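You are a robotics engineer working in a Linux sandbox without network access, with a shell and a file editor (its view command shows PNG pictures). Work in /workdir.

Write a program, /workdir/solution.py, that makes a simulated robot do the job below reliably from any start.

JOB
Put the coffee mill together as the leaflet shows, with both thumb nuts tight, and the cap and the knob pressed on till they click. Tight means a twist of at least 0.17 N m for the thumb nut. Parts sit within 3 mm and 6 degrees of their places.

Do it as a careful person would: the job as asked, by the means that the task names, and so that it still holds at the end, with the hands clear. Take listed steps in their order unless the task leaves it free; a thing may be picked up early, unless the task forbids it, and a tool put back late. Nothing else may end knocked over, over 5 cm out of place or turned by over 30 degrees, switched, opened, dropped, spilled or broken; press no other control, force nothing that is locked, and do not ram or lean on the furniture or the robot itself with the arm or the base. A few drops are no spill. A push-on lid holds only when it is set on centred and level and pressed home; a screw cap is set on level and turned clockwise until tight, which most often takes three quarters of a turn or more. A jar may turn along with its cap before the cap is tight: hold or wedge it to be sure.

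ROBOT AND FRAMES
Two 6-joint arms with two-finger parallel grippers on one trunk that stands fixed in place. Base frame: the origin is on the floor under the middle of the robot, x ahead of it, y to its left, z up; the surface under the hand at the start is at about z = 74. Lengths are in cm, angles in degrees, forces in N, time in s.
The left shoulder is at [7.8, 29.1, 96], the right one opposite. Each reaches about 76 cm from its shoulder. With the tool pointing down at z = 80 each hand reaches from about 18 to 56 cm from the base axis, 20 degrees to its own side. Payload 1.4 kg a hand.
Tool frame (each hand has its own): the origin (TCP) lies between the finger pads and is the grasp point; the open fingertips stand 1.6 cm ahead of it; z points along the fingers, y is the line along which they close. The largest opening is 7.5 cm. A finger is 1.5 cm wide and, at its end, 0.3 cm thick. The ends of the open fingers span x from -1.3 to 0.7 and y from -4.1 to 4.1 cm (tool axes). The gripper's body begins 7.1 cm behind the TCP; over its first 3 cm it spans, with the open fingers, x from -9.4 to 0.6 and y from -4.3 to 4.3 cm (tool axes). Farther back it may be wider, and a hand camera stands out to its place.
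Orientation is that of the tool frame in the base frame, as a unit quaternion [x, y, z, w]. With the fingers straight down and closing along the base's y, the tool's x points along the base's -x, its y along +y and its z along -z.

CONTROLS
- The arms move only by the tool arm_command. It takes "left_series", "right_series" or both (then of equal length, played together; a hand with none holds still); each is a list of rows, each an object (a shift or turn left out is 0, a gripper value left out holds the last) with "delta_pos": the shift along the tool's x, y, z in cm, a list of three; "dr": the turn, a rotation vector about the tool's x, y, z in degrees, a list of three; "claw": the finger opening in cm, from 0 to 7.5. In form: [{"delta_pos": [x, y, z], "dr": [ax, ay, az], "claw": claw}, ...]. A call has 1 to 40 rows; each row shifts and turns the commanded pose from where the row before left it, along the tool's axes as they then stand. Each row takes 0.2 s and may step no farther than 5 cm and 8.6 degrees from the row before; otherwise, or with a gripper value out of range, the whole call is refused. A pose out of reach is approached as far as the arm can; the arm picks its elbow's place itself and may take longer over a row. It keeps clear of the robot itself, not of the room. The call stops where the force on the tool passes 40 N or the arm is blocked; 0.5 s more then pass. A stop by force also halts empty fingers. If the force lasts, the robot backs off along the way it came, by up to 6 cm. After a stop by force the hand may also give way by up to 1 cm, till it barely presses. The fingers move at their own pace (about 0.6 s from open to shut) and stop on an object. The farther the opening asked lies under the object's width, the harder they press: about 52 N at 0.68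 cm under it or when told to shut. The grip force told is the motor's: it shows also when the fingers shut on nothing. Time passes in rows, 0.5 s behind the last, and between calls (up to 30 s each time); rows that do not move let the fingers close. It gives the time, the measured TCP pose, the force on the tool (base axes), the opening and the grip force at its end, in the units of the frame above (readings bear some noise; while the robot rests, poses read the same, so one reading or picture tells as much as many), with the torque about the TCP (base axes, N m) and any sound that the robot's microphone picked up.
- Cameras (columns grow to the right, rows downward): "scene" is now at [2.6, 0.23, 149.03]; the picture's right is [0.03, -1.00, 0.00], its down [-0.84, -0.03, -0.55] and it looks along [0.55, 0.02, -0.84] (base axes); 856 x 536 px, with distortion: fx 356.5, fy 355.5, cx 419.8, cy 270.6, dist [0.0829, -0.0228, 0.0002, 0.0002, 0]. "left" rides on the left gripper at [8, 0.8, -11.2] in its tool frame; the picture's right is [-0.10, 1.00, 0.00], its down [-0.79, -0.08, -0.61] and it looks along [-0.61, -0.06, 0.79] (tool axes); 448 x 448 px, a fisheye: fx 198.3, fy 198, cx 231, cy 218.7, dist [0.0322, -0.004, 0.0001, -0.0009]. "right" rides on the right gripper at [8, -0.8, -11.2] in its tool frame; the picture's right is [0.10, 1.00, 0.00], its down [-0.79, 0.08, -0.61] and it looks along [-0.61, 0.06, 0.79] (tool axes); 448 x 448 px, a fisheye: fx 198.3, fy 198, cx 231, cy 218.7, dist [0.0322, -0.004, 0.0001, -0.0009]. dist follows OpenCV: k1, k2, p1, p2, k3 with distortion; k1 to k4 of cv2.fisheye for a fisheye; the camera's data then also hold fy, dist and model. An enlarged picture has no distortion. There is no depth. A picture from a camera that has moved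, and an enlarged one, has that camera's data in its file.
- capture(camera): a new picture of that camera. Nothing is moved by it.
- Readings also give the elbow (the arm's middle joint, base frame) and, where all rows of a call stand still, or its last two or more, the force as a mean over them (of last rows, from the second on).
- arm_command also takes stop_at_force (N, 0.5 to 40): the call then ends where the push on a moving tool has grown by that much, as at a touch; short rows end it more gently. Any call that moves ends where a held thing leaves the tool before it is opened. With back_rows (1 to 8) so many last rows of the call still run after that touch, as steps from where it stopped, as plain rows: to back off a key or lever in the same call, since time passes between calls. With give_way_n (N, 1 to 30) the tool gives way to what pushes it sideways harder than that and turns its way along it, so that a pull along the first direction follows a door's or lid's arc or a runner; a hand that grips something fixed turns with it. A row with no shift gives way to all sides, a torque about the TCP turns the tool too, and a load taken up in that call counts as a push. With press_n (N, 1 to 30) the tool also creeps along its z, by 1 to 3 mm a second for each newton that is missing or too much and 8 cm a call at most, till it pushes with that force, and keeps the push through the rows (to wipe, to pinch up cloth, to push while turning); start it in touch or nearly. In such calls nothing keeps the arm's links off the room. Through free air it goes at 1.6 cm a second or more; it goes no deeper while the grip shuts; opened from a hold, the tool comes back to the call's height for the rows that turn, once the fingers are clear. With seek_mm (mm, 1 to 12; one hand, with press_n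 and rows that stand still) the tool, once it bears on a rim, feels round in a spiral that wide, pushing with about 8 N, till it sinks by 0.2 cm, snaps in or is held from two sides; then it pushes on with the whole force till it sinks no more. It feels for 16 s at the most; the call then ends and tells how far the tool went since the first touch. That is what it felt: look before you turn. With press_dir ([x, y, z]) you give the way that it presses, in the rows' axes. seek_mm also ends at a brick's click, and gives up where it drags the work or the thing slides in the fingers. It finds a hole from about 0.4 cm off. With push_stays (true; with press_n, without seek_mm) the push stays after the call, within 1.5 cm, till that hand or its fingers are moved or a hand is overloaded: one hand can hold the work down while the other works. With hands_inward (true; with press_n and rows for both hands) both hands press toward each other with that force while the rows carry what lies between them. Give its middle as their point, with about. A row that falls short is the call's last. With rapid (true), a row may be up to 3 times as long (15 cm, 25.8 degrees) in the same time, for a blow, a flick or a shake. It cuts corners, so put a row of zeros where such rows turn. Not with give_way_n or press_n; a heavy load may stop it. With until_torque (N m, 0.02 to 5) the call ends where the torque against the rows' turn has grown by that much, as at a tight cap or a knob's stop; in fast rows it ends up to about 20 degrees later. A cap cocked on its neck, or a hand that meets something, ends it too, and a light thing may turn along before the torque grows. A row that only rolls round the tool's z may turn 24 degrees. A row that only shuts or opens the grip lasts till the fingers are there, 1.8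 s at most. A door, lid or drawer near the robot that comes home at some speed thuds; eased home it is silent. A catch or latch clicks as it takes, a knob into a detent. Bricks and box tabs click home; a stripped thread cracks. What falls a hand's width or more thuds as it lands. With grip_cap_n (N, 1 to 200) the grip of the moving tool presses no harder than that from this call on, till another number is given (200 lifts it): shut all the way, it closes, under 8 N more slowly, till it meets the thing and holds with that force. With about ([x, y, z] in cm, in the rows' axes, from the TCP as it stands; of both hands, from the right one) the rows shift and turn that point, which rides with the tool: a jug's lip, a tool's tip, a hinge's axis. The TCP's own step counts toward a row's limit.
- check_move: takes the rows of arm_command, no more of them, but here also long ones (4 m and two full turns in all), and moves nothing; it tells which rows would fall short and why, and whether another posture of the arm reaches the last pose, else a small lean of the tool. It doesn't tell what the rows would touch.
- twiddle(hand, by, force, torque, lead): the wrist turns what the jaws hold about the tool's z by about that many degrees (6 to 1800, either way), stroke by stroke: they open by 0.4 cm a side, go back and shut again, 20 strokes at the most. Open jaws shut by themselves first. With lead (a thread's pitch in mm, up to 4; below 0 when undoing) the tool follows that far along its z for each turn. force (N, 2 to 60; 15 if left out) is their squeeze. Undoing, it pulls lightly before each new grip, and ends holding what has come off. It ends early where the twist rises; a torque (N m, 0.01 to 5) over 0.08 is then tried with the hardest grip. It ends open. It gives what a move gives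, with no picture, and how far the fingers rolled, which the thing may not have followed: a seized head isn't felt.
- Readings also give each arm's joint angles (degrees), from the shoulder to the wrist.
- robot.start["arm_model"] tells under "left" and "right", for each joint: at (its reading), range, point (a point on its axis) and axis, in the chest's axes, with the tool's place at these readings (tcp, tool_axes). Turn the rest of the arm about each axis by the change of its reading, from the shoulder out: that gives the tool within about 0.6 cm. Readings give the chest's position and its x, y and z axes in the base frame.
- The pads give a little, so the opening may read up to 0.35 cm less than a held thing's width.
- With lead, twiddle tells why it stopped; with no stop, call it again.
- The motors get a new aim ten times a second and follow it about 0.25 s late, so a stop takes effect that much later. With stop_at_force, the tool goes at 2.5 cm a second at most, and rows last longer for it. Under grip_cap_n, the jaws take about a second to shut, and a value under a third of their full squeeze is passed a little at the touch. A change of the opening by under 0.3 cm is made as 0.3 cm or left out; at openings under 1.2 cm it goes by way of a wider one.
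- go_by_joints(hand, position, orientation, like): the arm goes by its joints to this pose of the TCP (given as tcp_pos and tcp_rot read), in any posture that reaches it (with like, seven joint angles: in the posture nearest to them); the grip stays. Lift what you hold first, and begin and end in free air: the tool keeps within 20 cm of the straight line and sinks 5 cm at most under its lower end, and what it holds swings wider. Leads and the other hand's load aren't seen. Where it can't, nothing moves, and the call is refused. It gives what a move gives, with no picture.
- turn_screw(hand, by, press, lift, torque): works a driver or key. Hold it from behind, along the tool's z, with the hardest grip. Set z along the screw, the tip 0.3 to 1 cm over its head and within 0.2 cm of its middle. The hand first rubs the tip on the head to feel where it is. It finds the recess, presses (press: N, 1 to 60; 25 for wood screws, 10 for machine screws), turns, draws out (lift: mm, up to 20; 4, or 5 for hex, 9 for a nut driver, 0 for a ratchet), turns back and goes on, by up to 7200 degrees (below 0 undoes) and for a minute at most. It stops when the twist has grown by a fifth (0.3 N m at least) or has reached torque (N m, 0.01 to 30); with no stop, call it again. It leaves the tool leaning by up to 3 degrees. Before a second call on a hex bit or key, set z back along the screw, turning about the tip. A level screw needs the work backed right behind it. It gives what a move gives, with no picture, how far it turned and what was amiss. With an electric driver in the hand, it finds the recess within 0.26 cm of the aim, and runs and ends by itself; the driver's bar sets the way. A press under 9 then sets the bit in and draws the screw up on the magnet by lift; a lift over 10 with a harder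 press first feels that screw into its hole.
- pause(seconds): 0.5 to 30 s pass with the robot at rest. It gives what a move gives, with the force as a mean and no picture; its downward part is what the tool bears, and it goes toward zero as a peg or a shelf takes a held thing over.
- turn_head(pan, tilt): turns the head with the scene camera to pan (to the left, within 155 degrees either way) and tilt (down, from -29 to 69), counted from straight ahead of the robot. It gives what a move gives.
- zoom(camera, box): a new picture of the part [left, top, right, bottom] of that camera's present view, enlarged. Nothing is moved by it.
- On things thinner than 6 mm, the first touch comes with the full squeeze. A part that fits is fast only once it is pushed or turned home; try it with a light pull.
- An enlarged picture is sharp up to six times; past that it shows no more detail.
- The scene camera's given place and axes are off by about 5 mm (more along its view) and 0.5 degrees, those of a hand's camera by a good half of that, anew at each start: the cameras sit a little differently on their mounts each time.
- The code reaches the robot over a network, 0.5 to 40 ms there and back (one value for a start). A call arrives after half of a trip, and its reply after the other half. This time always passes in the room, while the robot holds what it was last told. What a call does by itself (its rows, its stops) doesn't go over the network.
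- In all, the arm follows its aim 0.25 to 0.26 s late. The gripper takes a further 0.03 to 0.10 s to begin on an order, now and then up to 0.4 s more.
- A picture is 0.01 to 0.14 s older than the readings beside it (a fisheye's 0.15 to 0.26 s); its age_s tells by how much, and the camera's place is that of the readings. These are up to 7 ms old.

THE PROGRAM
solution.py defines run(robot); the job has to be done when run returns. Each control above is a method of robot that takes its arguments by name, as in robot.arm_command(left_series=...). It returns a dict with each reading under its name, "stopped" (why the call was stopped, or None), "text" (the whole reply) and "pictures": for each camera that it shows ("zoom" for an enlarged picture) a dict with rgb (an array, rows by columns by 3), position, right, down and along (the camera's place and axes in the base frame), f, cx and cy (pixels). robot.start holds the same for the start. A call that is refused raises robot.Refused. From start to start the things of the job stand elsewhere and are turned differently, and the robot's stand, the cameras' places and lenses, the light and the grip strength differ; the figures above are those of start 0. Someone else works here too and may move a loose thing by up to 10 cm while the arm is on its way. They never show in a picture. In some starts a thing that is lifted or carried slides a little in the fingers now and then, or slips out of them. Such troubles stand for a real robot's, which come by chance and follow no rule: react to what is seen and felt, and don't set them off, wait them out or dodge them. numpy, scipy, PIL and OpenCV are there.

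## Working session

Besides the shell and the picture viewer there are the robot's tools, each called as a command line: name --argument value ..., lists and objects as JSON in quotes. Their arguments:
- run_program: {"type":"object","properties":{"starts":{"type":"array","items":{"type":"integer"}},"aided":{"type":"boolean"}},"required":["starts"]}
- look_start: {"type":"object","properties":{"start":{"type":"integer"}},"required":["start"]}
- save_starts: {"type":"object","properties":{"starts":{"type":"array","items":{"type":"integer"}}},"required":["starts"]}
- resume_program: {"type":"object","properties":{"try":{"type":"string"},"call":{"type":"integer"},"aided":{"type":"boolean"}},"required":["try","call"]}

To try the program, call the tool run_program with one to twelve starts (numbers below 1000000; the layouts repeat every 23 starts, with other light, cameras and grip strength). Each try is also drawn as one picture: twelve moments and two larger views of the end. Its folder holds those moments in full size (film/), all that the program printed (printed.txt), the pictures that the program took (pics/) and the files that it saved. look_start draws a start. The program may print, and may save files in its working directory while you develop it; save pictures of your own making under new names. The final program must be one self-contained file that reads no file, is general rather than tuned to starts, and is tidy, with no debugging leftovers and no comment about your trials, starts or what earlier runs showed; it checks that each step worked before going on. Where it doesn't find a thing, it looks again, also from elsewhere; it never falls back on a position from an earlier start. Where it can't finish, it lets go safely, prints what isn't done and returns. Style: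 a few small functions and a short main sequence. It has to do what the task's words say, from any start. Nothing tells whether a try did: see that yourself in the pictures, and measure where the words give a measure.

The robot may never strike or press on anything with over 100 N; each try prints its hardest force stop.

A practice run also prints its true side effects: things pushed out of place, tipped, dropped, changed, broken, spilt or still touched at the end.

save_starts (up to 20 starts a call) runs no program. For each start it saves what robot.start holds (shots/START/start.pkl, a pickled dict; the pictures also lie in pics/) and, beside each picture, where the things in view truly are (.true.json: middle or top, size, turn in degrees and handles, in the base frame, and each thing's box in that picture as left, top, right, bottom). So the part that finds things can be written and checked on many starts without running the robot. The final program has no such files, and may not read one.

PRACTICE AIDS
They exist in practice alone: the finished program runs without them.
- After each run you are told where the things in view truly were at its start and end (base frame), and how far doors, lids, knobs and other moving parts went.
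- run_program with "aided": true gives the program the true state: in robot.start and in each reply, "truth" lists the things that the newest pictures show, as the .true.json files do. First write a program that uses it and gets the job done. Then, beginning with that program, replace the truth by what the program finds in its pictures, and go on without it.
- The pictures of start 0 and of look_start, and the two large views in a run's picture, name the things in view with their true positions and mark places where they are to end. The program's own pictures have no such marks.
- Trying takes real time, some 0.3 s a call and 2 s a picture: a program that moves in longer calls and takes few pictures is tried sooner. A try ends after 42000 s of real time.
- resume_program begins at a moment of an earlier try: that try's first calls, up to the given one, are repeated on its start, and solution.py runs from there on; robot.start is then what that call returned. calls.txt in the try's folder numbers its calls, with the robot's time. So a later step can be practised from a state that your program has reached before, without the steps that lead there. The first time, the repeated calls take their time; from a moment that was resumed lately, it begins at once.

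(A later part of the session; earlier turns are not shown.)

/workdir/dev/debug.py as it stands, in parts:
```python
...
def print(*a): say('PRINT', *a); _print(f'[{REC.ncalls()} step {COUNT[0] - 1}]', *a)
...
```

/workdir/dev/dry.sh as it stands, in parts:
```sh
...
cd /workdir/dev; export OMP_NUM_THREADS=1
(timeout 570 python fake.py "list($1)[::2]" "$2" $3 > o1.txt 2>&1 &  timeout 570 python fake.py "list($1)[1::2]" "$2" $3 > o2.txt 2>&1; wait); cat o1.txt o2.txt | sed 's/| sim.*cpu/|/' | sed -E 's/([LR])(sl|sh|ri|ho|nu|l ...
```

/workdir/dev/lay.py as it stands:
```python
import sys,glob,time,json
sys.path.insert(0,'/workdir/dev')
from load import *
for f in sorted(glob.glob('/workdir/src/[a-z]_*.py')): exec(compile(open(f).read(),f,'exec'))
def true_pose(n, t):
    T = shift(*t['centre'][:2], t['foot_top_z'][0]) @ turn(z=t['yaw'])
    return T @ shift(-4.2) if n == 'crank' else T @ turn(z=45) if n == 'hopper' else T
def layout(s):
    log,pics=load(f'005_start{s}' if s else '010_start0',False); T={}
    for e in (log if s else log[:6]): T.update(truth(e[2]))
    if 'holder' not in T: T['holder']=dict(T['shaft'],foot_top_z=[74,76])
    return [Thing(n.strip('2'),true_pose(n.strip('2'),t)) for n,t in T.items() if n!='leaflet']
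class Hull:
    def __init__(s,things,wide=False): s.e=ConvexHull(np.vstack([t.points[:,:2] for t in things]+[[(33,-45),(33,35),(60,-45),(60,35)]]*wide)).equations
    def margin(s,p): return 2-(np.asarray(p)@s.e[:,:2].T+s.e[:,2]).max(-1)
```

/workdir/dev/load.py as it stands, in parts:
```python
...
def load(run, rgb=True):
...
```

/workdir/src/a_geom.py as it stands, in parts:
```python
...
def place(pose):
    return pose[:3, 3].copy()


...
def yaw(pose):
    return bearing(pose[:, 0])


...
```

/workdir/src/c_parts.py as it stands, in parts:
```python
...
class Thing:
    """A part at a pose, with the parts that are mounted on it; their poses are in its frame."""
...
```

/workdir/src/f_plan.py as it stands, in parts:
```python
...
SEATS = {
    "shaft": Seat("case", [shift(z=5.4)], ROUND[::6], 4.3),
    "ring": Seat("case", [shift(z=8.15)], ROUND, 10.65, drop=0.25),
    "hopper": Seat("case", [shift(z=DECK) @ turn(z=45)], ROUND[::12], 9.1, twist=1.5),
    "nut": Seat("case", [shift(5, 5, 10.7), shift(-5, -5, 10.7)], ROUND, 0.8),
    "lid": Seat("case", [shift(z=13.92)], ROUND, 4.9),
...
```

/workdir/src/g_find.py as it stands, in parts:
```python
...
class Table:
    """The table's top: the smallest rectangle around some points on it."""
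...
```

run_program --starts '[46,47,48,49,50,51,52,53,54,56,57,35]' --aided true

```text
start 46: the program crashed; ended at 1625 s after 632 calls; force stops 0; side effects: none; picture: runs/037_start46/film.png
truly, at the start (base frame, cm): coffee mill case middle [55.6, 2.8, 79.7], turned -83.0 degrees; burr shaft middle [58.6, -10.3, 81.7], turned -109.0 degrees; ring burr middle [43.5, -20.0, 75.4], turned -13.0 degrees; bean hopper middle [51.5, 20.0, 76.3], turned 2.0 degrees; hopper lid middle [42.6, 33.9, 74.8], turned -73.0 degrees; steel spacer middle [38.2, -31.6, 74.5], turned -56.0 degrees; mill crank middle [47.5, -32.6, 75.0], turned -61.0 degrees; grounds drawer middle [37.8, 13.1, 76.2], turned 178.0 degrees; thumb nut middle [62.9, 32.6, 74.7], turned 46.0 degrees; thumb nut middle [38.9, 24.4, 74.7], turned -173.0 degrees; shaft cap middle [51.3, -23.8, 74.9], turned -151.0 degrees; crank knob middle [50.6, -17.6, 75.7], turned -29.0 degrees; shaft holder middle [58.6, -10.3, 75.0], turned -109.0 degrees
truly, at the end (base frame, cm): coffee mill case middle [39.2, 2.0, 79.7], turned 20.0 degrees; ring burr middle [39.2, 2.0, 83.3], turned 82.0 degrees; bean hopper middle [39.1, 1.9, 86.0], turned -160.0 degrees; hopper lid middle [39.1, 2.0, 88.7], turned -152.0 degrees; steel spacer middle [39.2, 1.9, 90.1], turned 70.0 degrees; mill crank middle [43.2, 3.4, 91.4], turned 21.0 degrees; grounds drawer middle [39.8, -0.1, 77.4], turned 20.0 degrees; thumb nut middle [36.2, -4.4, 84.8], turned -81.0 degrees; thumb nut middle [42.2, 8.4, 84.8], turned 111.0 degrees; shaft cap middle [39.2, 2.0, 92.8], turned -41.0 degrees; crank knob middle [47.0, 4.9, 92.6], turned 38.0 degrees
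[61 step 1] Trouble: the fingers came out of the case
Traceback (most recent call last):
  File "solution.py", line 1973, in run
    pickle.dump(REC.log, open('log.pkl', 'wb')); pickle.dump(STATES, open('states.pkl', 'wb')); open('log.txt', 'w').write('\n'.join(LOG) + '\n')
                                                 ~~~~~~~~~~~^^^^^^^^^^^^^^^^^^^^^^^^^^^^^^^^^^
_pickle.PicklingError: Can't pickle <class '<run_path>.Grip'>: import of module '<run_path>' failed

start 47: the program crashed; ended at 2137 s after 777 calls; force stops 1, the hardest at 44 N; side effects: none; picture: runs/037_start47/film.png
truly, at the start (base frame, cm): coffee mill case middle [62.2, 0.0, 79.7], turned -180.0 degrees; burr shaft middle [47.1, -14.2, 81.7], turned -56.0 degrees; ring burr middle [48.6, -4.2, 75.4], turned -94.0 degrees; bean hopper middle [52.0, 23.3, 76.3], turned 87.0 degrees; hopper lid middle [51.2, 47.9, 74.8], turned -26.0 degrees; steel spacer middle [45.4, 8.3, 74.5], turned -171.0 degrees; mill crank middle [51.3, -28.3, 75.0], turned 103.0 degrees; grounds drawer middle [37.8, 18.6, 76.2], turned -158.0 degrees; thumb nut middle [64.5, 14.0, 74.7], turned 90.0 degrees; thumb nut middle [41.0, 0.3, 74.7], turned 132.0 degrees; shaft cap middle [36.1, -14.8, 74.9], turned 149.0 degrees; crank knob middle [40.4, -38.2, 75.7], turned -86.0 degrees; shaft holder middle [47.1, -14.2, 75.0], turned -56.0 degrees
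truly, at the end (base frame, cm): coffee mill case middle [49.9, 2.1, 79.7], turned -142.0 degrees; burr shaft middle [49.9, 2.1, 86.1], turned 38.0 degrees; ring burr middle [49.9, 2.2, 83.3], turned -84.0 degrees; bean hopper middle [50.0, 2.1, 86.0], turned 37.0 degrees; hopper lid middle [50.0, 2.1, 88.7], turned -33.0 degrees; steel spacer middle [50.0, 2.1, 90.1], turned -59.0 degrees; mill crank middle [46.7, -0.5, 91.4], turned -142.0 degrees; grounds drawer middle [48.5, 3.8, 77.4], turned -142.0 degrees; thumb nut middle [50.8, 9.1, 84.8], turned 49.0 degrees; thumb nut middle [49.0, -4.9, 84.8], turned -44.0 degrees; shaft cap middle [50.0, 2.1, 92.8], turned -158.0 degrees; crank knob middle [43.4, -3.1, 92.6], turned 27.0 degrees
[95 step 1] Trouble: the case is not where it should be
[114 step 1] Trouble: the fingers came out of the case
[132 step 2] Trouble: the shaft slipped out of the fingers
[145 step 2] Trouble: the shaft has been moved
[158 step 2] Trouble: the shaft has been moved
[263 step 4] Trouble: the hopper does not go on
Traceback (most recent call last):
  File "solution.py", line 1973, in run
    pickle.dump(REC.log, open('log.pkl', 'wb')); pickle.dump(STATES, open('states.pkl', 'wb')); open('log.txt', 'w').write('\n'.join(LOG) + '\n')
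                                                 ~~~~~~~~~~~^^^^^^^^^^^^^^^^^^^^^^^^^^^^^^^^^^
_pickle.PicklingError: Can't pickle <class '<run_path>.Grip'>: import of module '<run_path>' failed

start 48: the program crashed; ended at 1635 s after 649 calls; force stops 0; side effects: none; picture: runs/037_start48/film.png
truly, at the start (base frame, cm): coffee mill case middle [55.3, 0.8, 79.7], turned -152.0 degrees; burr shaft middle [46.8, -19.4, 81.7], turned -58.0 degrees; ring burr middle [34.9, -5.1, 75.4], turned 113.0 degrees; bean hopper middle [57.6, 21.5, 76.3], turned -95.0 degrees; hopper lid middle [54.4, 40.0, 74.8], turned 96.0 degrees; mill crank middle [46.8, -41.3, 75.0], turned -65.0 degrees; grounds drawer middle [37.7, 15.8, 76.2], turned -2.0 degrees; thumb nut middle [44.3, 30.0, 74.7], turned -67.0 degrees; thumb nut middle [33.9, 33.5, 74.7], turned -171.0 degrees; shaft cap middle [42.8, -10.7, 74.9], turned -160.0 degrees; crank knob middle [39.0, -26.4, 75.7], turned 47.0 degrees; shaft holder middle [46.8, -19.4, 75.0], turned -58.0 degrees
truly, at the end (base frame, cm): coffee mill case middle [51.2, 1.1, 79.7], turned -140.0 degrees; burr shaft middle [51.2, 1.1, 86.1], turned -52.0 degrees; ring burr middle [51.2, 1.1, 83.3], turned 123.0 degrees; bean hopper middle [51.2, 1.1, 86.0], turned -141.0 degrees; hopper lid middle [51.3, 1.0, 88.7], turned 106.0 degrees; mill crank middle [47.9, -1.6, 91.3], turned -142.0 degrees; grounds drawer middle [49.7, 2.7, 77.4], turned -140.0 degrees; thumb nut middle [51.8, 8.1, 84.8], turned -179.0 degrees; thumb nut middle [50.5, -5.9, 84.8], turned 93.0 degrees; shaft cap middle [51.2, 1.0, 92.8], turned -167.0 degrees; crank knob middle [44.7, -4.1, 92.6], turned 11.0 degrees
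Traceback (most recent call last):
  File "solution.py", line 1973, in run
    pickle.dump(REC.log, open('log.pkl', 'wb')); pickle.dump(STATES, open('states.pkl', 'wb')); open('log.txt', 'w').write('\n'.join(LOG) + '\n')
                                                 ~~~~~~~~~~~^^^^^^^^^^^^^^^^^^^^^^^^^^^^^^^^^^
_pickle.PicklingError: Can't pickle <class '<run_path>.Grip'>: import of module '<run_path>' failed

start 49: the program crashed; ended at 1993 s after 755 calls; force stops 0; side effects: none; picture: runs/037_start49/film.png
truly, at the start (base frame, cm): coffee mill case middle [42.3, 4.9, 79.7], turned 115.0 degrees; burr shaft middle [45.6, -12.8, 81.7], turned -108.0 degrees; ring burr middle [53.6, 17.9, 75.4], turned 12.0 degrees; bean hopper middle [72.7, 7.8, 76.3], turned 53.0 degrees; hopper lid middle [77.1, 35.6, 74.8], turned 168.0 degrees; steel spacer middle [37.1, -18.0, 74.5], turned -26.0 degrees; mill crank middle [27.9, -13.9, 75.0], turned 8.0 degrees; grounds drawer middle [62.0, 24.3, 76.2], turned -136.0 degrees; thumb nut middle [59.3, 5.3, 74.7], turned 105.0 degrees; thumb nut middle [46.3, 20.8, 74.7], turned 25.0 degrees; shaft cap middle [52.1, 25.6, 74.9], turned 26.0 degrees; crank knob middle [29.5, -1.9, 75.7], turned -161.0 degrees; shaft holder middle [45.6, -12.8, 75.0], turned -108.0 degrees
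truly, at the end (base frame, cm): coffee mill case middle [49.2, 4.9, 79.7], turned -139.0 degrees; burr shaft middle [49.3, 4.9, 86.1], turned -139.0 degrees; ring burr middle [49.3, 4.9, 83.3], turned 51.0 degrees; bean hopper middle [49.3, 4.9, 86.0], turned 41.0 degrees; hopper lid middle [49.3, 4.9, 88.7], turned 133.0 degrees; steel spacer middle [49.3, 4.9, 90.1], turned -1.0 degrees; mill crank middle [46.2, 2.0, 91.4], turned -139.0 degrees; grounds drawer middle [47.7, 6.5, 77.4], turned -139.0 degrees; thumb nut middle [48.7, -2.1, 84.8], turned 81.0 degrees; thumb nut middle [49.8, 12.0, 84.8], turned -16.0 degrees; shaft cap middle [49.3, 4.8, 92.8], turned -54.0 degrees; crank knob middle [43.1, -0.7, 92.6], turned 135.0 degrees
[60 step 1] Trouble: the fingers came out of the case
[149 step 1] Trouble: the case does not follow the hand
Traceback (most recent call last):
  File "solution.py", line 1973, in run
    pickle.dump(REC.log, open('log.pkl', 'wb')); pickle.dump(STATES, open('states.pkl', 'wb')); open('log.txt', 'w').write('\n'.join(LOG) + '\n')
                                                 ~~~~~~~~~~~^^^^^^^^^^^^^^^^^^^^^^^^^^^^^^^^^^
_pickle.PicklingError: Can't pickle <class '<run_path>.Grip'>: import of module '<run_path>' failed

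start 50: the program crashed; ended at 1525 s after 610 calls; force stops 0; side effects: none; picture: runs/037_start50/film.png
truly, at the start (base frame, cm): coffee mill case middle [53.9, -11.1, 79.7], turned 153.0 degrees; burr shaft middle [49.6, -25.3, 81.7], turned -97.0 degrees; ring burr middle [34.3, -37.1, 75.4], turned 118.0 degrees; bean hopper middle [54.8, 9.5, 76.3], turned 73.0 degrees; hopper lid middle [33.6, 33.7, 74.8], turned -71.0 degrees; steel spacer middle [42.8, -26.9, 74.5], turned -96.0 degrees; mill crank middle [59.6, -31.3, 75.0], turned 138.0 degrees; grounds drawer middle [36.9, 14.1, 76.2], turned -41.0 degrees; thumb nut middle [57.0, 20.9, 74.7], turned -92.0 degrees; thumb nut middle [52.0, 21.3, 74.7], turned 160.0 degrees; shaft cap middle [35.6, -44.2, 74.9], turned -24.0 degrees; crank knob middle [32.1, -4.9, 75.7], turned -77.0 degrees; shaft holder middle [49.6, -25.3, 75.0], turned -97.0 degrees
truly, at the end (base frame, cm): coffee mill case middle [44.1, -8.7, 79.7], turned -149.0 degrees; burr shaft middle [44.1, -8.8, 86.1], turned -62.0 degrees; ring burr middle [44.2, -8.8, 83.3], turned -137.0 degrees; bean hopper middle [44.2, -8.8, 86.0], turned 30.0 degrees; hopper lid middle [44.2, -8.8, 88.7], turned 169.0 degrees; steel spacer middle [44.2, -8.9, 90.1], turned -3.0 degrees; mill crank middle [40.4, -10.9, 91.3], turned -152.0 degrees; grounds drawer middle [42.9, -6.9, 77.4], turned -149.0 degrees; thumb nut middle [45.9, -1.9, 84.8], turned -159.0 degrees; thumb nut middle [42.4, -15.6, 84.8], turned 169.0 degrees; shaft cap middle [44.1, -8.9, 92.8], turned 93.0 degrees; crank knob middle [36.8, -12.9, 92.5], turned -61.0 degrees
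[43 step 1] Trouble: the fingers came out of the case
[108 step 4] Trouble: the hopper has been moved
Traceback (most recent call last):
  File "solution.py", line 1973, in run
    pickle.dump(REC.log, open('log.pkl', 'wb')); pickle.dump(STATES, open('states.pkl', 'wb')); open('log.txt', 'w').write('\n'.join(LOG) + '\n')
                                                 ~~~~~~~~~~~^^^^^^^^^^^^^^^^^^^^^^^^^^^^^^^^^^
_pickle.PicklingError: Can't pickle <class '<run_path>.Grip'>: import of module '<run_path>' failed

start 51: the program did not end by itself; ended at 79 s after 34 calls; force stops 0; side effects: none; picture: runs/037_start51/film.png
truly, at the start (base frame, cm): coffee mill case middle [42.5, -28.0, 79.7], turned -3.0 degrees; burr shaft middle [50.0, -43.8, 81.7], turned -72.0 degrees; ring burr middle [58.8, -55.0, 75.4], turned -96.0 degrees; bean hopper middle [51.7, -1.5, 76.3], turned -3.0 degrees; hopper lid middle [47.6, 11.6, 74.8], turned 109.0 degrees; steel spacer middle [31.7, -35.9, 74.5], turned -28.0 degrees; mill crank middle [55.5, -18.5, 75.0], turned -86.0 degrees; grounds drawer middle [26.4, -23.7, 76.2], turned -48.0 degrees; thumb nut middle [38.8, -14.0, 74.7], turned -111.0 degrees; thumb nut middle [32.3, 7.3, 74.7], turned 175.0 degrees; shaft cap middle [32.2, -69.0, 74.9], turned -146.0 degrees; crank knob middle [32.3, -62.0, 75.7], turned 76.0 degrees; shaft holder middle [50.0, -43.8, 75.0], turned -72.0 degrees
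truly, at the end (base frame, cm): coffee mill case middle [42.5, -28.0, 79.7], turned -3.0 degrees; burr shaft middle [50.0, -43.8, 81.7], turned -72.0 degrees; ring burr middle [58.8, -55.0, 75.4], turned -96.0 degrees; bean hopper middle [51.7, -1.5, 76.3], turned -3.0 degrees; hopper lid middle [47.6, 11.6, 74.8], turned 109.0 degrees; steel spacer middle [31.7, -35.9, 74.5], turned -28.0 degrees; mill crank middle [55.5, -18.5, 75.0], turned -86.0 degrees; grounds drawer middle [26.4, -23.7, 76.2], turned -48.0 degrees; thumb nut middle [38.8, -14.0, 74.7], turned -111.0 degrees; thumb nut middle [32.3, 7.3, 74.7], turned 175.0 degrees; shaft cap middle [32.2, -69.0, 74.9], turned -146.0 degrees; crank knob middle [32.3, -62.0, 75.7], turned 76.0 degrees; shaft holder middle [50.0, -43.8, 75.0], turned -72.0 degrees; leaflet middle [75.2, -27.2, 87.3], turned -97.0 degrees

start 52: the program did not end by itself; ended at 76 s after 34 calls; force stops 0; side effects: none; picture: runs/037_start52/film.png
truly, at the start (base frame, cm): coffee mill case middle [58.2, -2.3, 79.7], turned 17.0 degrees; burr shaft middle [51.0, -19.5, 81.7], turned -64.0 degrees; ring burr middle [42.3, -34.8, 75.4], turned 162.0 degrees; bean hopper middle [58.5, 19.5, 76.3], turned -135.0 degrees; hopper lid middle [40.3, 12.6, 74.8], turned -78.0 degrees; steel spacer middle [41.8, -21.0, 74.5], turned 144.0 degrees; mill crank middle [54.5, -42.9, 75.0], turned -110.0 degrees; grounds drawer middle [37.9, 29.0, 76.2], turned 124.0 degrees; thumb nut middle [46.5, -9.4, 74.7], turned -57.0 degrees; thumb nut middle [39.2, 5.5, 74.7], turned 166.0 degrees; shaft cap middle [48.5, -30.4, 74.9], turned 74.0 degrees; crank knob middle [69.5, -33.4, 75.7], turned -163.0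 degrees
truly, at the end (base frame, cm): coffee mill case middle [58.2, -2.3, 79.7], turned 17.0 degrees; burr shaft middle [51.0, -19.5, 81.7], turned -64.0 degrees; ring burr middle [42.3, -34.8, 75.4], turned 162.0 degrees; bean hopper middle [58.5, 19.5, 76.3], turned -135.0 degrees; hopper lid middle [40.3, 12.6, 74.8], turned -78.0 degrees; steel spacer middle [41.8, -21.0, 74.5], turned 144.0 degrees; mill crank middle [54.5, -42.9, 75.0], turned -110.0 degrees; grounds drawer middle [37.9, 29.0, 76.2], turned 124.0 degrees; thumb nut middle [46.5, -9.4, 74.7], turned -57.0 degrees; thumb nut middle [39.2, 5.5, 74.7], turned 166.0 degrees; shaft cap middle [48.5, -30.4, 74.9], turned 74.0 degrees; shaft holder middle [51.0, -19.5, 75.0], turned -64.0 degrees; leaflet middle [81.0, -8.7, 87.3], turned -90.0 degrees

start 53: the program did not end by itself; ended at 73 s after 34 calls; force stops 0; side effects: none; picture: runs/037_start53/film.png
truly, at the start (base frame, cm): coffee mill case middle [50.8, 12.0, 79.7], turned 29.0 degrees; burr shaft middle [53.3, -15.1, 81.7], turned -102.0 degrees; ring burr middle [47.2, -6.5, 75.4], turned 55.0 degrees; bean hopper middle [47.3, 41.9, 76.3], turned 155.0 degrees; hopper lid middle [32.7, 35.4, 74.8], turned -105.0 degrees; steel spacer middle [39.1, -10.3, 74.5], turned 13.0 degrees; mill crank middle [53.4, -36.9, 75.0], turned -87.0 degrees; grounds drawer middle [33.3, 21.5, 76.2], turned -13.0 degrees; thumb nut middle [30.3, -4.1, 74.7], turned 134.0 degrees; thumb nut middle [32.7, 43.1, 74.7], turned -10.0 degrees; shaft cap middle [58.7, -22.0, 74.9], turned -116.0 degrees; crank knob middle [30.6, -22.5, 75.7], turned -11.0 degrees; shaft holder middle [53.3, -15.1, 75.0], turned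 -102.0 degrees
truly, at the end (base frame, cm): coffee mill case middle [50.8, 12.0, 79.7], turned 29.0 degrees; burr shaft middle [53.3, -15.1, 81.7], turned -102.0 degrees; ring burr middle [47.2, -6.5, 75.4], turned 55.0 degrees; bean hopper middle [47.3, 41.9, 76.3], turned 155.0 degrees; hopper lid middle [32.7, 35.4, 74.8], turned -105.0 degrees; steel spacer middle [39.1, -10.3, 74.5], turned 13.0 degrees; mill crank middle [53.4, -36.9, 75.0], turned -87.0 degrees; grounds drawer middle [33.3, 21.5, 76.2], turned -13.0 degrees; thumb nut middle [30.3, -4.1, 74.7], turned 134.0 degrees; thumb nut middle [32.7, 43.1, 74.7], turned -10.0 degrees; shaft cap middle [58.7, -22.0, 74.9], turned -116.0 degrees; crank knob middle [30.6, -22.5, 75.7], turned -11.0 degrees; shaft holder middle [53.3, -15.1, 75.0], turned -102.0 degrees; leaflet middle [77.4, 2.6, 87.3], turned -80.0 degrees

start 54: the program crashed; ended at 1658 s after 678 calls; force stops 0; side effects: none; picture: runs/037_start54/film.png
truly, at the start (base frame, cm): coffee mill case middle [54.9, -3.6, 79.7], turned -110.0 degrees; burr shaft middle [63.8, -19.1, 81.7], turned -102.0 degrees; ring burr middle [36.4, 5.2, 75.4], turned -82.0 degrees; bean hopper middle [54.0, 17.6, 76.3], turned 134.0 degrees; hopper lid middle [54.1, 42.9, 74.8], turned 122.0 degrees; steel spacer middle [37.6, -2.1, 74.5], turned 161.0 degrees; mill crank middle [48.0, -17.4, 75.0], turned -169.0 degrees; grounds drawer middle [38.9, 41.6, 76.2], turned -11.0 degrees; thumb nut middle [37.2, 14.4, 74.7], turned 33.0 degrees; thumb nut middle [35.8, 22.3, 74.7], turned 159.0 degrees; shaft cap middle [36.1, -27.2, 74.9], turned -101.0 degrees; crank knob middle [49.8, -34.9, 75.7], turned 116.0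 degrees
truly, at the end (base frame, cm): coffee mill case middle [51.1, -0.9, 79.7], turned -133.0 degrees; ring burr middle [51.1, -0.8, 83.3], turned -96.0 degrees; bean hopper middle [51.2, -0.9, 86.0], turned 47.0 degrees; hopper lid middle [51.2, -0.9, 88.7], turned 131.0 degrees; steel spacer middle [51.2, -0.9, 90.1], turned 134.0 degrees; mill crank middle [48.4, -4.1, 91.4], turned -131.0 degrees; grounds drawer middle [49.4, 0.6, 77.4], turned -133.0 degrees; thumb nut middle [51.3, -7.9, 84.8], turned -61.0 degrees; thumb nut middle [50.8, 6.2, 84.8], turned 174.0 degrees; shaft cap middle [51.1, -1.0, 92.8], turned 11.0 degrees; crank knob middle [45.7, -7.2, 92.6], turned 147.0 degrees
[176 step 5] Trouble: the nut slipped out of the fingers
Traceback (most recent call last):
  File "solution.py", line 1973, in run
    pickle.dump(REC.log, open('log.pkl', 'wb')); pickle.dump(STATES, open('states.pkl', 'wb')); open('log.txt', 'w').write('\n'.join(LOG) + '\n')
                                                 ~~~~~~~~~~~^^^^^^^^^^^^^^^^^^^^^^^^^^^^^^^^^^
_pickle.PicklingError: Can't pickle <class '<run_path>.Grip'>: import of module '<run_path>' failed

start 56: the program crashed; ended at 1719 s after 659 calls; force stops 1, the hardest at 40 N; side effects: none; picture: runs/037_start56/film.png
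truly, at the start (base frame, cm): coffee mill case middle [57.3, -24.3, 79.7], turned -113.0 degrees; burr shaft middle [47.3, -6.6, 81.7], turned -59.0 degrees; ring burr middle [63.6, 6.2, 75.4], turned -99.0 degrees; bean hopper middle [52.9, 30.5, 76.3], turned -5.0 degrees; hopper lid middle [55.3, 47.2, 74.8], turned 21.0 degrees; steel spacer middle [37.4, -30.4, 74.5], turned 155.0 degrees; mill crank middle [32.6, -22.2, 75.0], turned 82.0 degrees; grounds drawer middle [35.4, 19.7, 76.2], turned -65.0 degrees; thumb nut middle [37.2, 34.7, 74.7], turned 37.0 degrees; thumb nut middle [41.4, 40.7, 74.7], turned 115.0 degrees; shaft cap middle [52.9, 10.9, 74.9], turned 101.0 degrees; crank knob middle [32.8, 4.0, 75.7], turned 59.0 degrees; shaft holder middle [47.3, -6.6, 75.0], turned -59.0 degrees
truly, at the end (base frame, cm): coffee mill case middle [35.8, -15.6, 79.7], turned -24.0 degrees; burr shaft middle [35.8, -15.6, 86.1], turned -24.0 degrees; ring burr middle [35.8, -15.6, 83.3], turned -152.0 degrees; bean hopper middle [35.7, -15.6, 86.0], turned -25.0 degrees; hopper lid middle [35.7, -15.6, 88.7], turned -19.0 degrees; steel spacer middle [35.7, -15.6, 90.1], turned 99.0 degrees; mill crank middle [39.6, -17.4, 91.4], turned -24.0 degrees; grounds drawer middle [34.9, -17.6, 77.4], turned -24.0 degrees; thumb nut middle [29.2, -18.1, 84.8], turned -21.0 degrees; thumb nut middle [42.4, -13.1, 84.8], turned 65.0 degrees; shaft cap middle [35.8, -15.6, 92.8], turned 19.0 degrees; crank knob middle [43.4, -19.1, 92.6], turned -54.0 degrees
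[275 step 7] Trouble: the nut has been moved
Traceback (most recent call last):
  File "solution.py", line 1973, in run
    pickle.dump(REC.log, open('log.pkl', 'wb')); pickle.dump(STATES, open('states.pkl', 'wb')); open('log.txt', 'w').write('\n'.join(LOG) + '\n')
                                                 ~~~~~~~~~~~^^^^^^^^^^^^^^^^^^^^^^^^^^^^^^^^^^
_pickle.PicklingError: Can't pickle <class '<run_path>.Grip'>: import of module '<run_path>' failed

start 57: the program crashed; ended at 1783 s after 687 calls; force stops 0; side effects: none; picture: runs/037_start57/film.png
truly, at the start (base frame, cm): coffee mill case middle [44.3, -28.1, 79.7], turned -92.0 degrees; burr shaft middle [52.7, -6.1, 81.7], turned -62.0 degrees; ring burr middle [44.3, 2.1, 75.4], turned -32.0 degrees; bean hopper middle [33.3, 15.3, 76.3], turned 80.0 degrees; hopper lid middle [39.1, 29.3, 74.8], turned -166.0 degrees; steel spacer middle [36.4, 0.4, 74.5], turned 124.0 degrees; mill crank middle [31.7, -11.7, 75.0], turned -84.0 degrees; grounds drawer middle [29.0, 40.9, 76.2], turned -118.0 degrees; thumb nut middle [26.8, 30.5, 74.7], turned -88.0 degrees; thumb nut middle [49.7, 38.8, 74.7], turned 159.0 degrees; shaft cap middle [49.6, 15.2, 74.9], turned -8.0 degrees; crank knob middle [28.8, -31.9, 75.7], turned -6.0 degrees; shaft holder middle [52.7, -6.1, 75.0], turned -62.0 degrees
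truly, at the end (base frame, cm): coffee mill case middle [39.8, -13.6, 79.7], turned -22.0 degrees; burr shaft middle [39.8, -13.6, 86.1], turned -21.0 degrees; ring burr middle [39.8, -13.6, 83.3], turned 7.0 degrees; bean hopper middle [39.7, -13.6, 86.0], turned -22.0 degrees; hopper lid middle [39.7, -13.6, 88.7], turned -142.0 degrees; steel spacer middle [39.7, -13.6, 90.1], turned 91.0 degrees; mill crank middle [43.7, -15.1, 91.4], turned -21.0 degrees; grounds drawer middle [38.9, -15.6, 77.4], turned -22.0 degrees; thumb nut middle [33.3, -16.4, 84.8], turned 87.0 degrees; thumb nut middle [46.3, -10.8, 84.8], turned -2.0 degrees; shaft cap middle [39.8, -13.6, 92.8], turned -120.0 degrees; crank knob middle [47.5, -16.6, 92.6], turned -57.0 degrees
[152 step 5] Trouble: the nut is not where it should be
[612 step 16] Trouble: the drawer slipped out of the fingers
Traceback (most recent call last):
  File "solution.py", line 1973, in run
    pickle.dump(REC.log, open('log.pkl', 'wb')); pickle.dump(STATES, open('states.pkl', 'wb')); open('log.txt', 'w').write('\n'.join(LOG) + '\n')
                                                 ~~~~~~~~~~~^^^^^^^^^^^^^^^^^^^^^^^^^^^^^^^^^^
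_pickle.PicklingError: Can't pickle <class '<run_path>.Grip'>: import of module '<run_path>' failed

start 35: the program crashed; ended at 1604 s after 627 calls; force stops 0; side effects: none; picture: runs/037_start35/film.png
truly, at the start (base frame, cm): coffee mill case middle [56.5, 16.3, 79.7], turned 5.0 degrees; burr shaft middle [49.4, -0.3, 81.7], turned -118.0 degrees; ring burr middle [55.5, -9.9, 75.4], turned 52.0 degrees; bean hopper middle [58.9, 36.0, 76.3], turned -73.0 degrees; hopper lid middle [38.2, 36.8, 74.8], turned 173.0 degrees; steel spacer middle [31.4, -0.9, 74.5], turned 24.0 degrees; mill crank middle [42.0, -16.1, 75.0], turned 144.0 degrees; grounds drawer middle [40.0, 21.4, 76.2], turned -92.0 degrees; thumb nut middle [47.1, 35.6, 74.7], turned -132.0 degrees; thumb nut middle [30.2, 19.8, 74.7], turned -84.0 degrees; shaft cap middle [28.8, 7.7, 74.9], turned -48.0 degrees; crank knob middle [38.0, -30.3, 75.7], turned 63.0 degrees; shaft holder middle [49.4, -0.3, 75.0], turned -118.0 degrees
truly, at the end (base frame, cm): coffee mill case middle [40.0, 14.0, 79.7], turned 0.0 degrees; burr shaft middle [40.0, 14.0, 86.1], turned -91.0 degrees; ring burr middle [39.9, 14.0, 83.3], turned 140.0 degrees; bean hopper middle [40.0, 14.0, 86.0], turned 1.0 degrees; hopper lid middle [40.0, 14.0, 88.7], turned -156.0 degrees; steel spacer middle [40.0, 14.0, 90.1], turned 69.0 degrees; mill crank middle [44.3, 14.0, 91.3], turned -1.0 degrees; grounds drawer middle [39.8, 11.8, 77.4], turned 0.0 degrees; thumb nut middle [34.9, 9.0, 84.8], turned 97.0 degrees; thumb nut middle [45.0, 19.0, 84.8], turned -78.0 degrees; shaft cap middle [40.1, 14.0, 92.8], turned -95.0 degrees; crank knob middle [48.4, 13.9, 92.5], turned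 107.0 degrees
Traceback (most recent call last):
  File "solution.py", line 1973, in run
    pickle.dump(REC.log, open('log.pkl', 'wb')); pickle.dump(STATES, open('states.pkl', 'wb')); open('log.txt', 'w').write('\n'.join(LOG) + '\n')
                                                 ~~~~~~~~~~~^^^^^^^^^^^^^^^^^^^^^^^^^^^^^^^^^^
_pickle.PicklingError: Can't pickle <class '<run_path>.Grip'>: import of module '<run_path>' failed
```

```bash
cd /workdir; ls -la --time-style=full-iso runs/037_start51 | head -20; tail -3 runs/037_start51/calls.txt | cut -c1-200; cat runs/037_start51/printed.txt; cat dev/j1.txt dev/j2.txt | sed 's/| sim.*cpu/|/' | sed -E 's/([LR])(sl|sh|ri|ho|nu|li|sp|cr|ca|kn|dr)[a-z]*/\1\2/g' | cut -c1-220; nproc; free -g
```

```text
total 3980
drwxr-xr-x  4 agent agent    4096 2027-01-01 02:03:26.293827995 +0000 .
drwxr-xr-x 77 agent agent    4096 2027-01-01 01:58:55.105816557 +0000 ..
-rw-r--r--  1 agent agent     585 1970-01-01 00:00:00.000000000 +0000 calls.txt
drwxr-xr-x  2 agent agent    4096 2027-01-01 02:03:26.009827983 +0000 film
-rw-r--r--  1 agent agent 1569890 1970-01-01 00:00:00.000000000 +0000 film.png
-rw-r--r--  1 agent agent 1685146 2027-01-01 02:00:52.381821503 +0000 o0011.png
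drwxr-xr-x  2 agent agent    4096 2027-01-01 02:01:58.788379427 +0000 pics
-rw-r--r--  1 agent agent       0 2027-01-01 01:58:43.185803581 +0000 printed.txt
-rw-r--r--  1 agent agent  332782 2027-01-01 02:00:52.709821517 +0000 s0011.jpg
-rw-r--r--  1 agent agent  101595 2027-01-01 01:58:42.610216649 +0000 solution.py
-rw-r--r--  1 agent agent   40757 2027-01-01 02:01:06.033098533 +0000 v0013.jpg
-rw-r--r--  1 agent agent   47313 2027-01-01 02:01:08.866380320 +0000 v0015.jpg
-rw-r--r--  1 agent agent   47607 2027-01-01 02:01:13.817822407 +0000 v0018.jpg
-rw-r--r--  1 agent agent   52952 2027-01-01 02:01:20.405822685 +0000 v0021.jpg
-rw-r--r--  1 agent agent   37108 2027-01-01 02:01:41.307570213 +0000 v0025.jpg
-rw-r--r--  1 agent agent   38411 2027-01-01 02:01:45.393608296 +0000 v0027.jpg
-rw-r--r--  1 agent agent   39378 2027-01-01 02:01:51.109420974 +0000 v0030.jpg
-rw-r--r--  1 agent agent   40847 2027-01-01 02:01:58.252245143 +0000 v0033.jpg
32 78.6 s arm_command
33 78.6 s zoom
34 79.0 s zoom
bash: line 475: setsid: command not found
bash: line 475: setsid: command not found
2
               total        used        free      shared  buff/cache   available
Mem:               3           0           3           0           0           3
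Swap:              0           0           0
```

```bash
cd /workdir && cat /sys/fs/cgroup/memory.events 2>/dev/null; free -m; cat > tmp/t3.py <<'E'
import sys; sys.path.insert(0,'/workdir/dev')
from lay import *
import tracemalloc, resource, cProfile, pstats
print('base MB',resource.getrusage(0).ru_maxrss/1e3)
for s in eval(sys.argv[1]):
    TB=pickle.load(open('/workdir/dev/tables.pkl','rb'))[s]; th=layout(s)+[Thing('leaflet',TB[1])]; tab=Table.__new__(Table); tab.sides=TB[0]
    t=time.process_time()
    pr=cProfile.Profile()
    site=pr.runcall(choose_site,[t for t in th if t.kind=='case'][0],[t for t in th if t.kind in SEATS],[t for t in th if t.kind in('holder','leaflet')],tab)
    print(s,place(site),yaw(site),'cpu',time.process_time()-t,'MB',resource.getrusage(0).ru_maxrss/1e3)
pstats.Stats(pr).sort_stats('cumtime').print_stats(12)
E
OMP_NUM_THREADS=1 python tmp/t3.py '[5,6]' | cut -c1-140; cat src/a_geom.py | sed -n 1,145p
```

```text
               total        used        free      shared  buff/cache   available
Mem:            3984         351        3527          13         334        3632
Swap:              0           0           0
base MB 91.804
5 [ 36. -16.  74.] -10.000000000000002 cpu 20.112775566 MB 1692.136
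6 [40. -6. 74.] 10.0 cpu 7.888567604000002 MB 1692.136
         2656447 function calls (2650155 primitive calls) in 7.932 seconds

   Ordered by: cumulative time
   List reduced from 177 to 12 due to restriction <12>

   ncalls  tottime  percall  cumtime  percall filename:lineno(function)
        1    0.029    0.029    7.932    7.932 /workdir/src/f_plan.py:356(choose_site)
     9625    0.422    0.000    5.870    0.001 /workdir/src/f_plan.py:105(comfort)
        4    0.164    0.041    3.928    0.982 /workdir/src/f_plan.py:329(stroke_lengths)
     9703    1.913    0.000    2.916    0.000 /workdir/src/a_geom.py:114(joints)
     4752    0.007    0.000    2.655    0.001 {built-in method builtins.max}
    14256    0.046    0.000    2.647    0.000 /workdir/src/f_plan.py:364(<genexpr>)
     9625    1.745    0.000    2.369    0.000 /workdir/src/f_plan.py:96(berth)
   105879    0.840    0.000    0.840    0.000 {method 'reduce' of 'numpy.ufunc' objects}
    63365    0.032    0.000    0.647    0.000 {method 'min' of 'numpy.ndarray' objects}
  360/339    0.001    0.000    0.441    0.001 {built-in method builtins.all}
     3100    0.018    0.000    0.432    0.000 /workdir/src/a_geom.py:55(gap)


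import contextlib
import functools
import heapq
import itertools
import re
from collections import Counter
from dataclasses import dataclass, field

import cv2
import numpy as np
from numpy.linalg import inv, norm
from scipy import ndimage
from scipy.linalg import block_diag
from scipy.spatial import ConvexHull, KDTree
from scipy.spatial.transform import Rotation

# ---------------------------------------------------------------- poses (4 x 4, cm and degrees)

TABLE = 74.0


class Trouble(Exception):
    """A step did not go as it should."""


def shift(x=0.0, y=0.0, z=0.0):
    pose = np.eye(4)
    pose[:3, 3] = x, y, z
    return pose


def turn(x=0.0, y=0.0, z=0.0):
    pose = np.eye(4)
    pose[:3, :3] = cv2.Rodrigues(np.radians([x, y, z]))[0]
    return pose


def place(pose):
    return pose[:3, 3].copy()


def rotvec(pose):
    return Rotation.from_matrix(pose[:3, :3]).as_rotvec(degrees=True)


def carry(pose, points):
    return np.asarray(points, float) @ pose[:3, :3].T + pose[:3, 3]


def nudged(pose, change):
    """The pose shifted by change[:3] and turned on the spot by change[3:], in the outer axes."""
    return shift(*(place(pose) + change[:3])) @ turn(*change[3:]) @ shift(*-place(pose)) @ pose


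def gap(start, end):
    """The change that takes one pose to the other."""
    return np.r_[place(end) - place(start), rotvec(end @ inv(start))]


def lever(arm):
    """Turns a change of pose at one point into the change at a point that is fixed to it."""
    return np.block([[np.eye(3), np.radians(np.cross(np.eye(3), arm)).T], [np.zeros((3, 3)), np.eye(3)]])


def bearing(vector):
    return np.degrees(np.arctan2(vector[1], vector[0]))


def yaw(pose):
    return bearing(pose[:, 0])


def tilt(pose):
    return np.degrees(np.arccos(np.clip(pose[2, 2], -1, 1)))


def standing(x, y, angle=0.0):
    return shift(x, y, TABLE) @ turn(z=angle)


def wrap(angle, period=360.0):
    return (angle + period / 2) % period - period / 2


# ---------------------------------------------------------------- the arms' kinematics

SHOULDER = {"left": np.array([6.0, 30.0, 96.0]), "right": np.array([6.0, -30.0, 96.0])}
UPPER_ARM, FOREARM, FOREARM_KINK, WRIST_LINK = 26.4, 25.224, 13.8, 7.4
WRIST_TO_TCP = shift(4.4, 0, 16.63)
LOWEST, HIGHEST = np.array([[-120, -40, 28, -88, -88, -118], [120, 118, 170, 85, 88, 118]])
ERRORS = {side: np.zeros(12) for side in SHOULDER}  # of the six joint readings and the shoulder's pose; learnt by looking


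def footing(side, as_told):
    """An arm's joint offsets and its shoulder's pose: the true ones, or those that the robot reckons with."""
    errors = ERRORS[side] * (not as_told)
    return errors[:6], shift(*SHOULDER[side] + errors[6:9]) @ turn(*errors[9:])


def joint_frames(side, q, as_told=False):
    """The frames of the six joints, and last the tool's."""
    offsets, shoulder = footing(side, as_told)
    q = q + offsets
    links = [shoulder @ turn(z=q[0]), shift(x=2) @ turn(y=q[1]),
             shift(z=UPPER_ARM) @ turn(y=q[2] - FOREARM_KINK), shift(z=FOREARM) @ turn(y=q[3] + FOREARM_KINK),
             shift(z=WRIST_LINK) @ turn(x=q[4]), turn(z=q[5]), WRIST_TO_TCP]
    return list(itertools.accumulate(links, np.matmul))


def tool_pose(side, q, as_told=False):
    return joint_frames(side, q, as_told)[-1]


def joints(side, poses, as_told=False):
    """The joint angles for one or many tool poses; for one out of reach, the elbow is just past its range."""
    offsets, shoulder = footing(side, as_told)
    poses, straightest = inv(shoulder) @ poses, 1 if as_told else 0.97
    x, y, z = np.moveaxis(poses[..., :3, :] @ inv(WRIST_TO_TCP)[:, 3], -1, 0)
    swing, (along, across, upward) = np.arctan2(y, x), np.moveaxis(poses[..., :3, :3], (-2, -1), (0, 1))
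    ahead, aside = np.cos(swing) * along + np.sin(swing) * across, np.cos(swing) * across - np.sin(swing) * along
    pitch = np.arctan2(ahead[2], upward[2]) % (2 * np.pi)
    out, up = np.hypot(x, y) - 2 - WRIST_LINK * np.sin(pitch), z - WRIST_LINK * np.cos(pitch)
    bend = np.arccos(np.clip((out**2 + up**2 - UPPER_ARM**2 - FOREARM**2) / (2 * UPPER_ARM * FOREARM), -1, straightest))
    lift = np.arctan2(out, up) - np.arctan2(FOREARM * np.sin(bend), UPPER_ARM + FOREARM * np.cos(bend))
    angles = [swing, lift, bend, pitch - lift - bend, -np.arcsin(aside[2].clip(-1, 1)), np.arctan2(aside[0], aside[1])]
    return np.degrees(np.stack(angles, -1)) + [0, 0, FOREARM_KINK, -FOREARM_KINK, 0, 0] - offsets


def jacobian(side, q):
    """The tool's shift (cm) and turn (degrees) for one degree of each joint."""
    *frames, tool = joint_frames(side, q)
    axes = np.array([frame[:3, k] for frame, k in zip(frames, (2, 1, 1, 1, 0, 2))])
    levers = place(tool) - [place(frame) for frame in frames]
    return np.c_[np.radians(np.cross(axes, levers)), axes].T


def hand_pose(point, heading, lean):
    """The tool with its fingertips at a point, closing level, and leaning from straight down towards a heading."""
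    return shift(*point) @ turn(z=heading) @ turn(y=180 - lean) @ shift(z=-1.6)


def outward(side, point):
    return bearing(np.asarray(point)[:2] - SHOULDER[side][:2])
```

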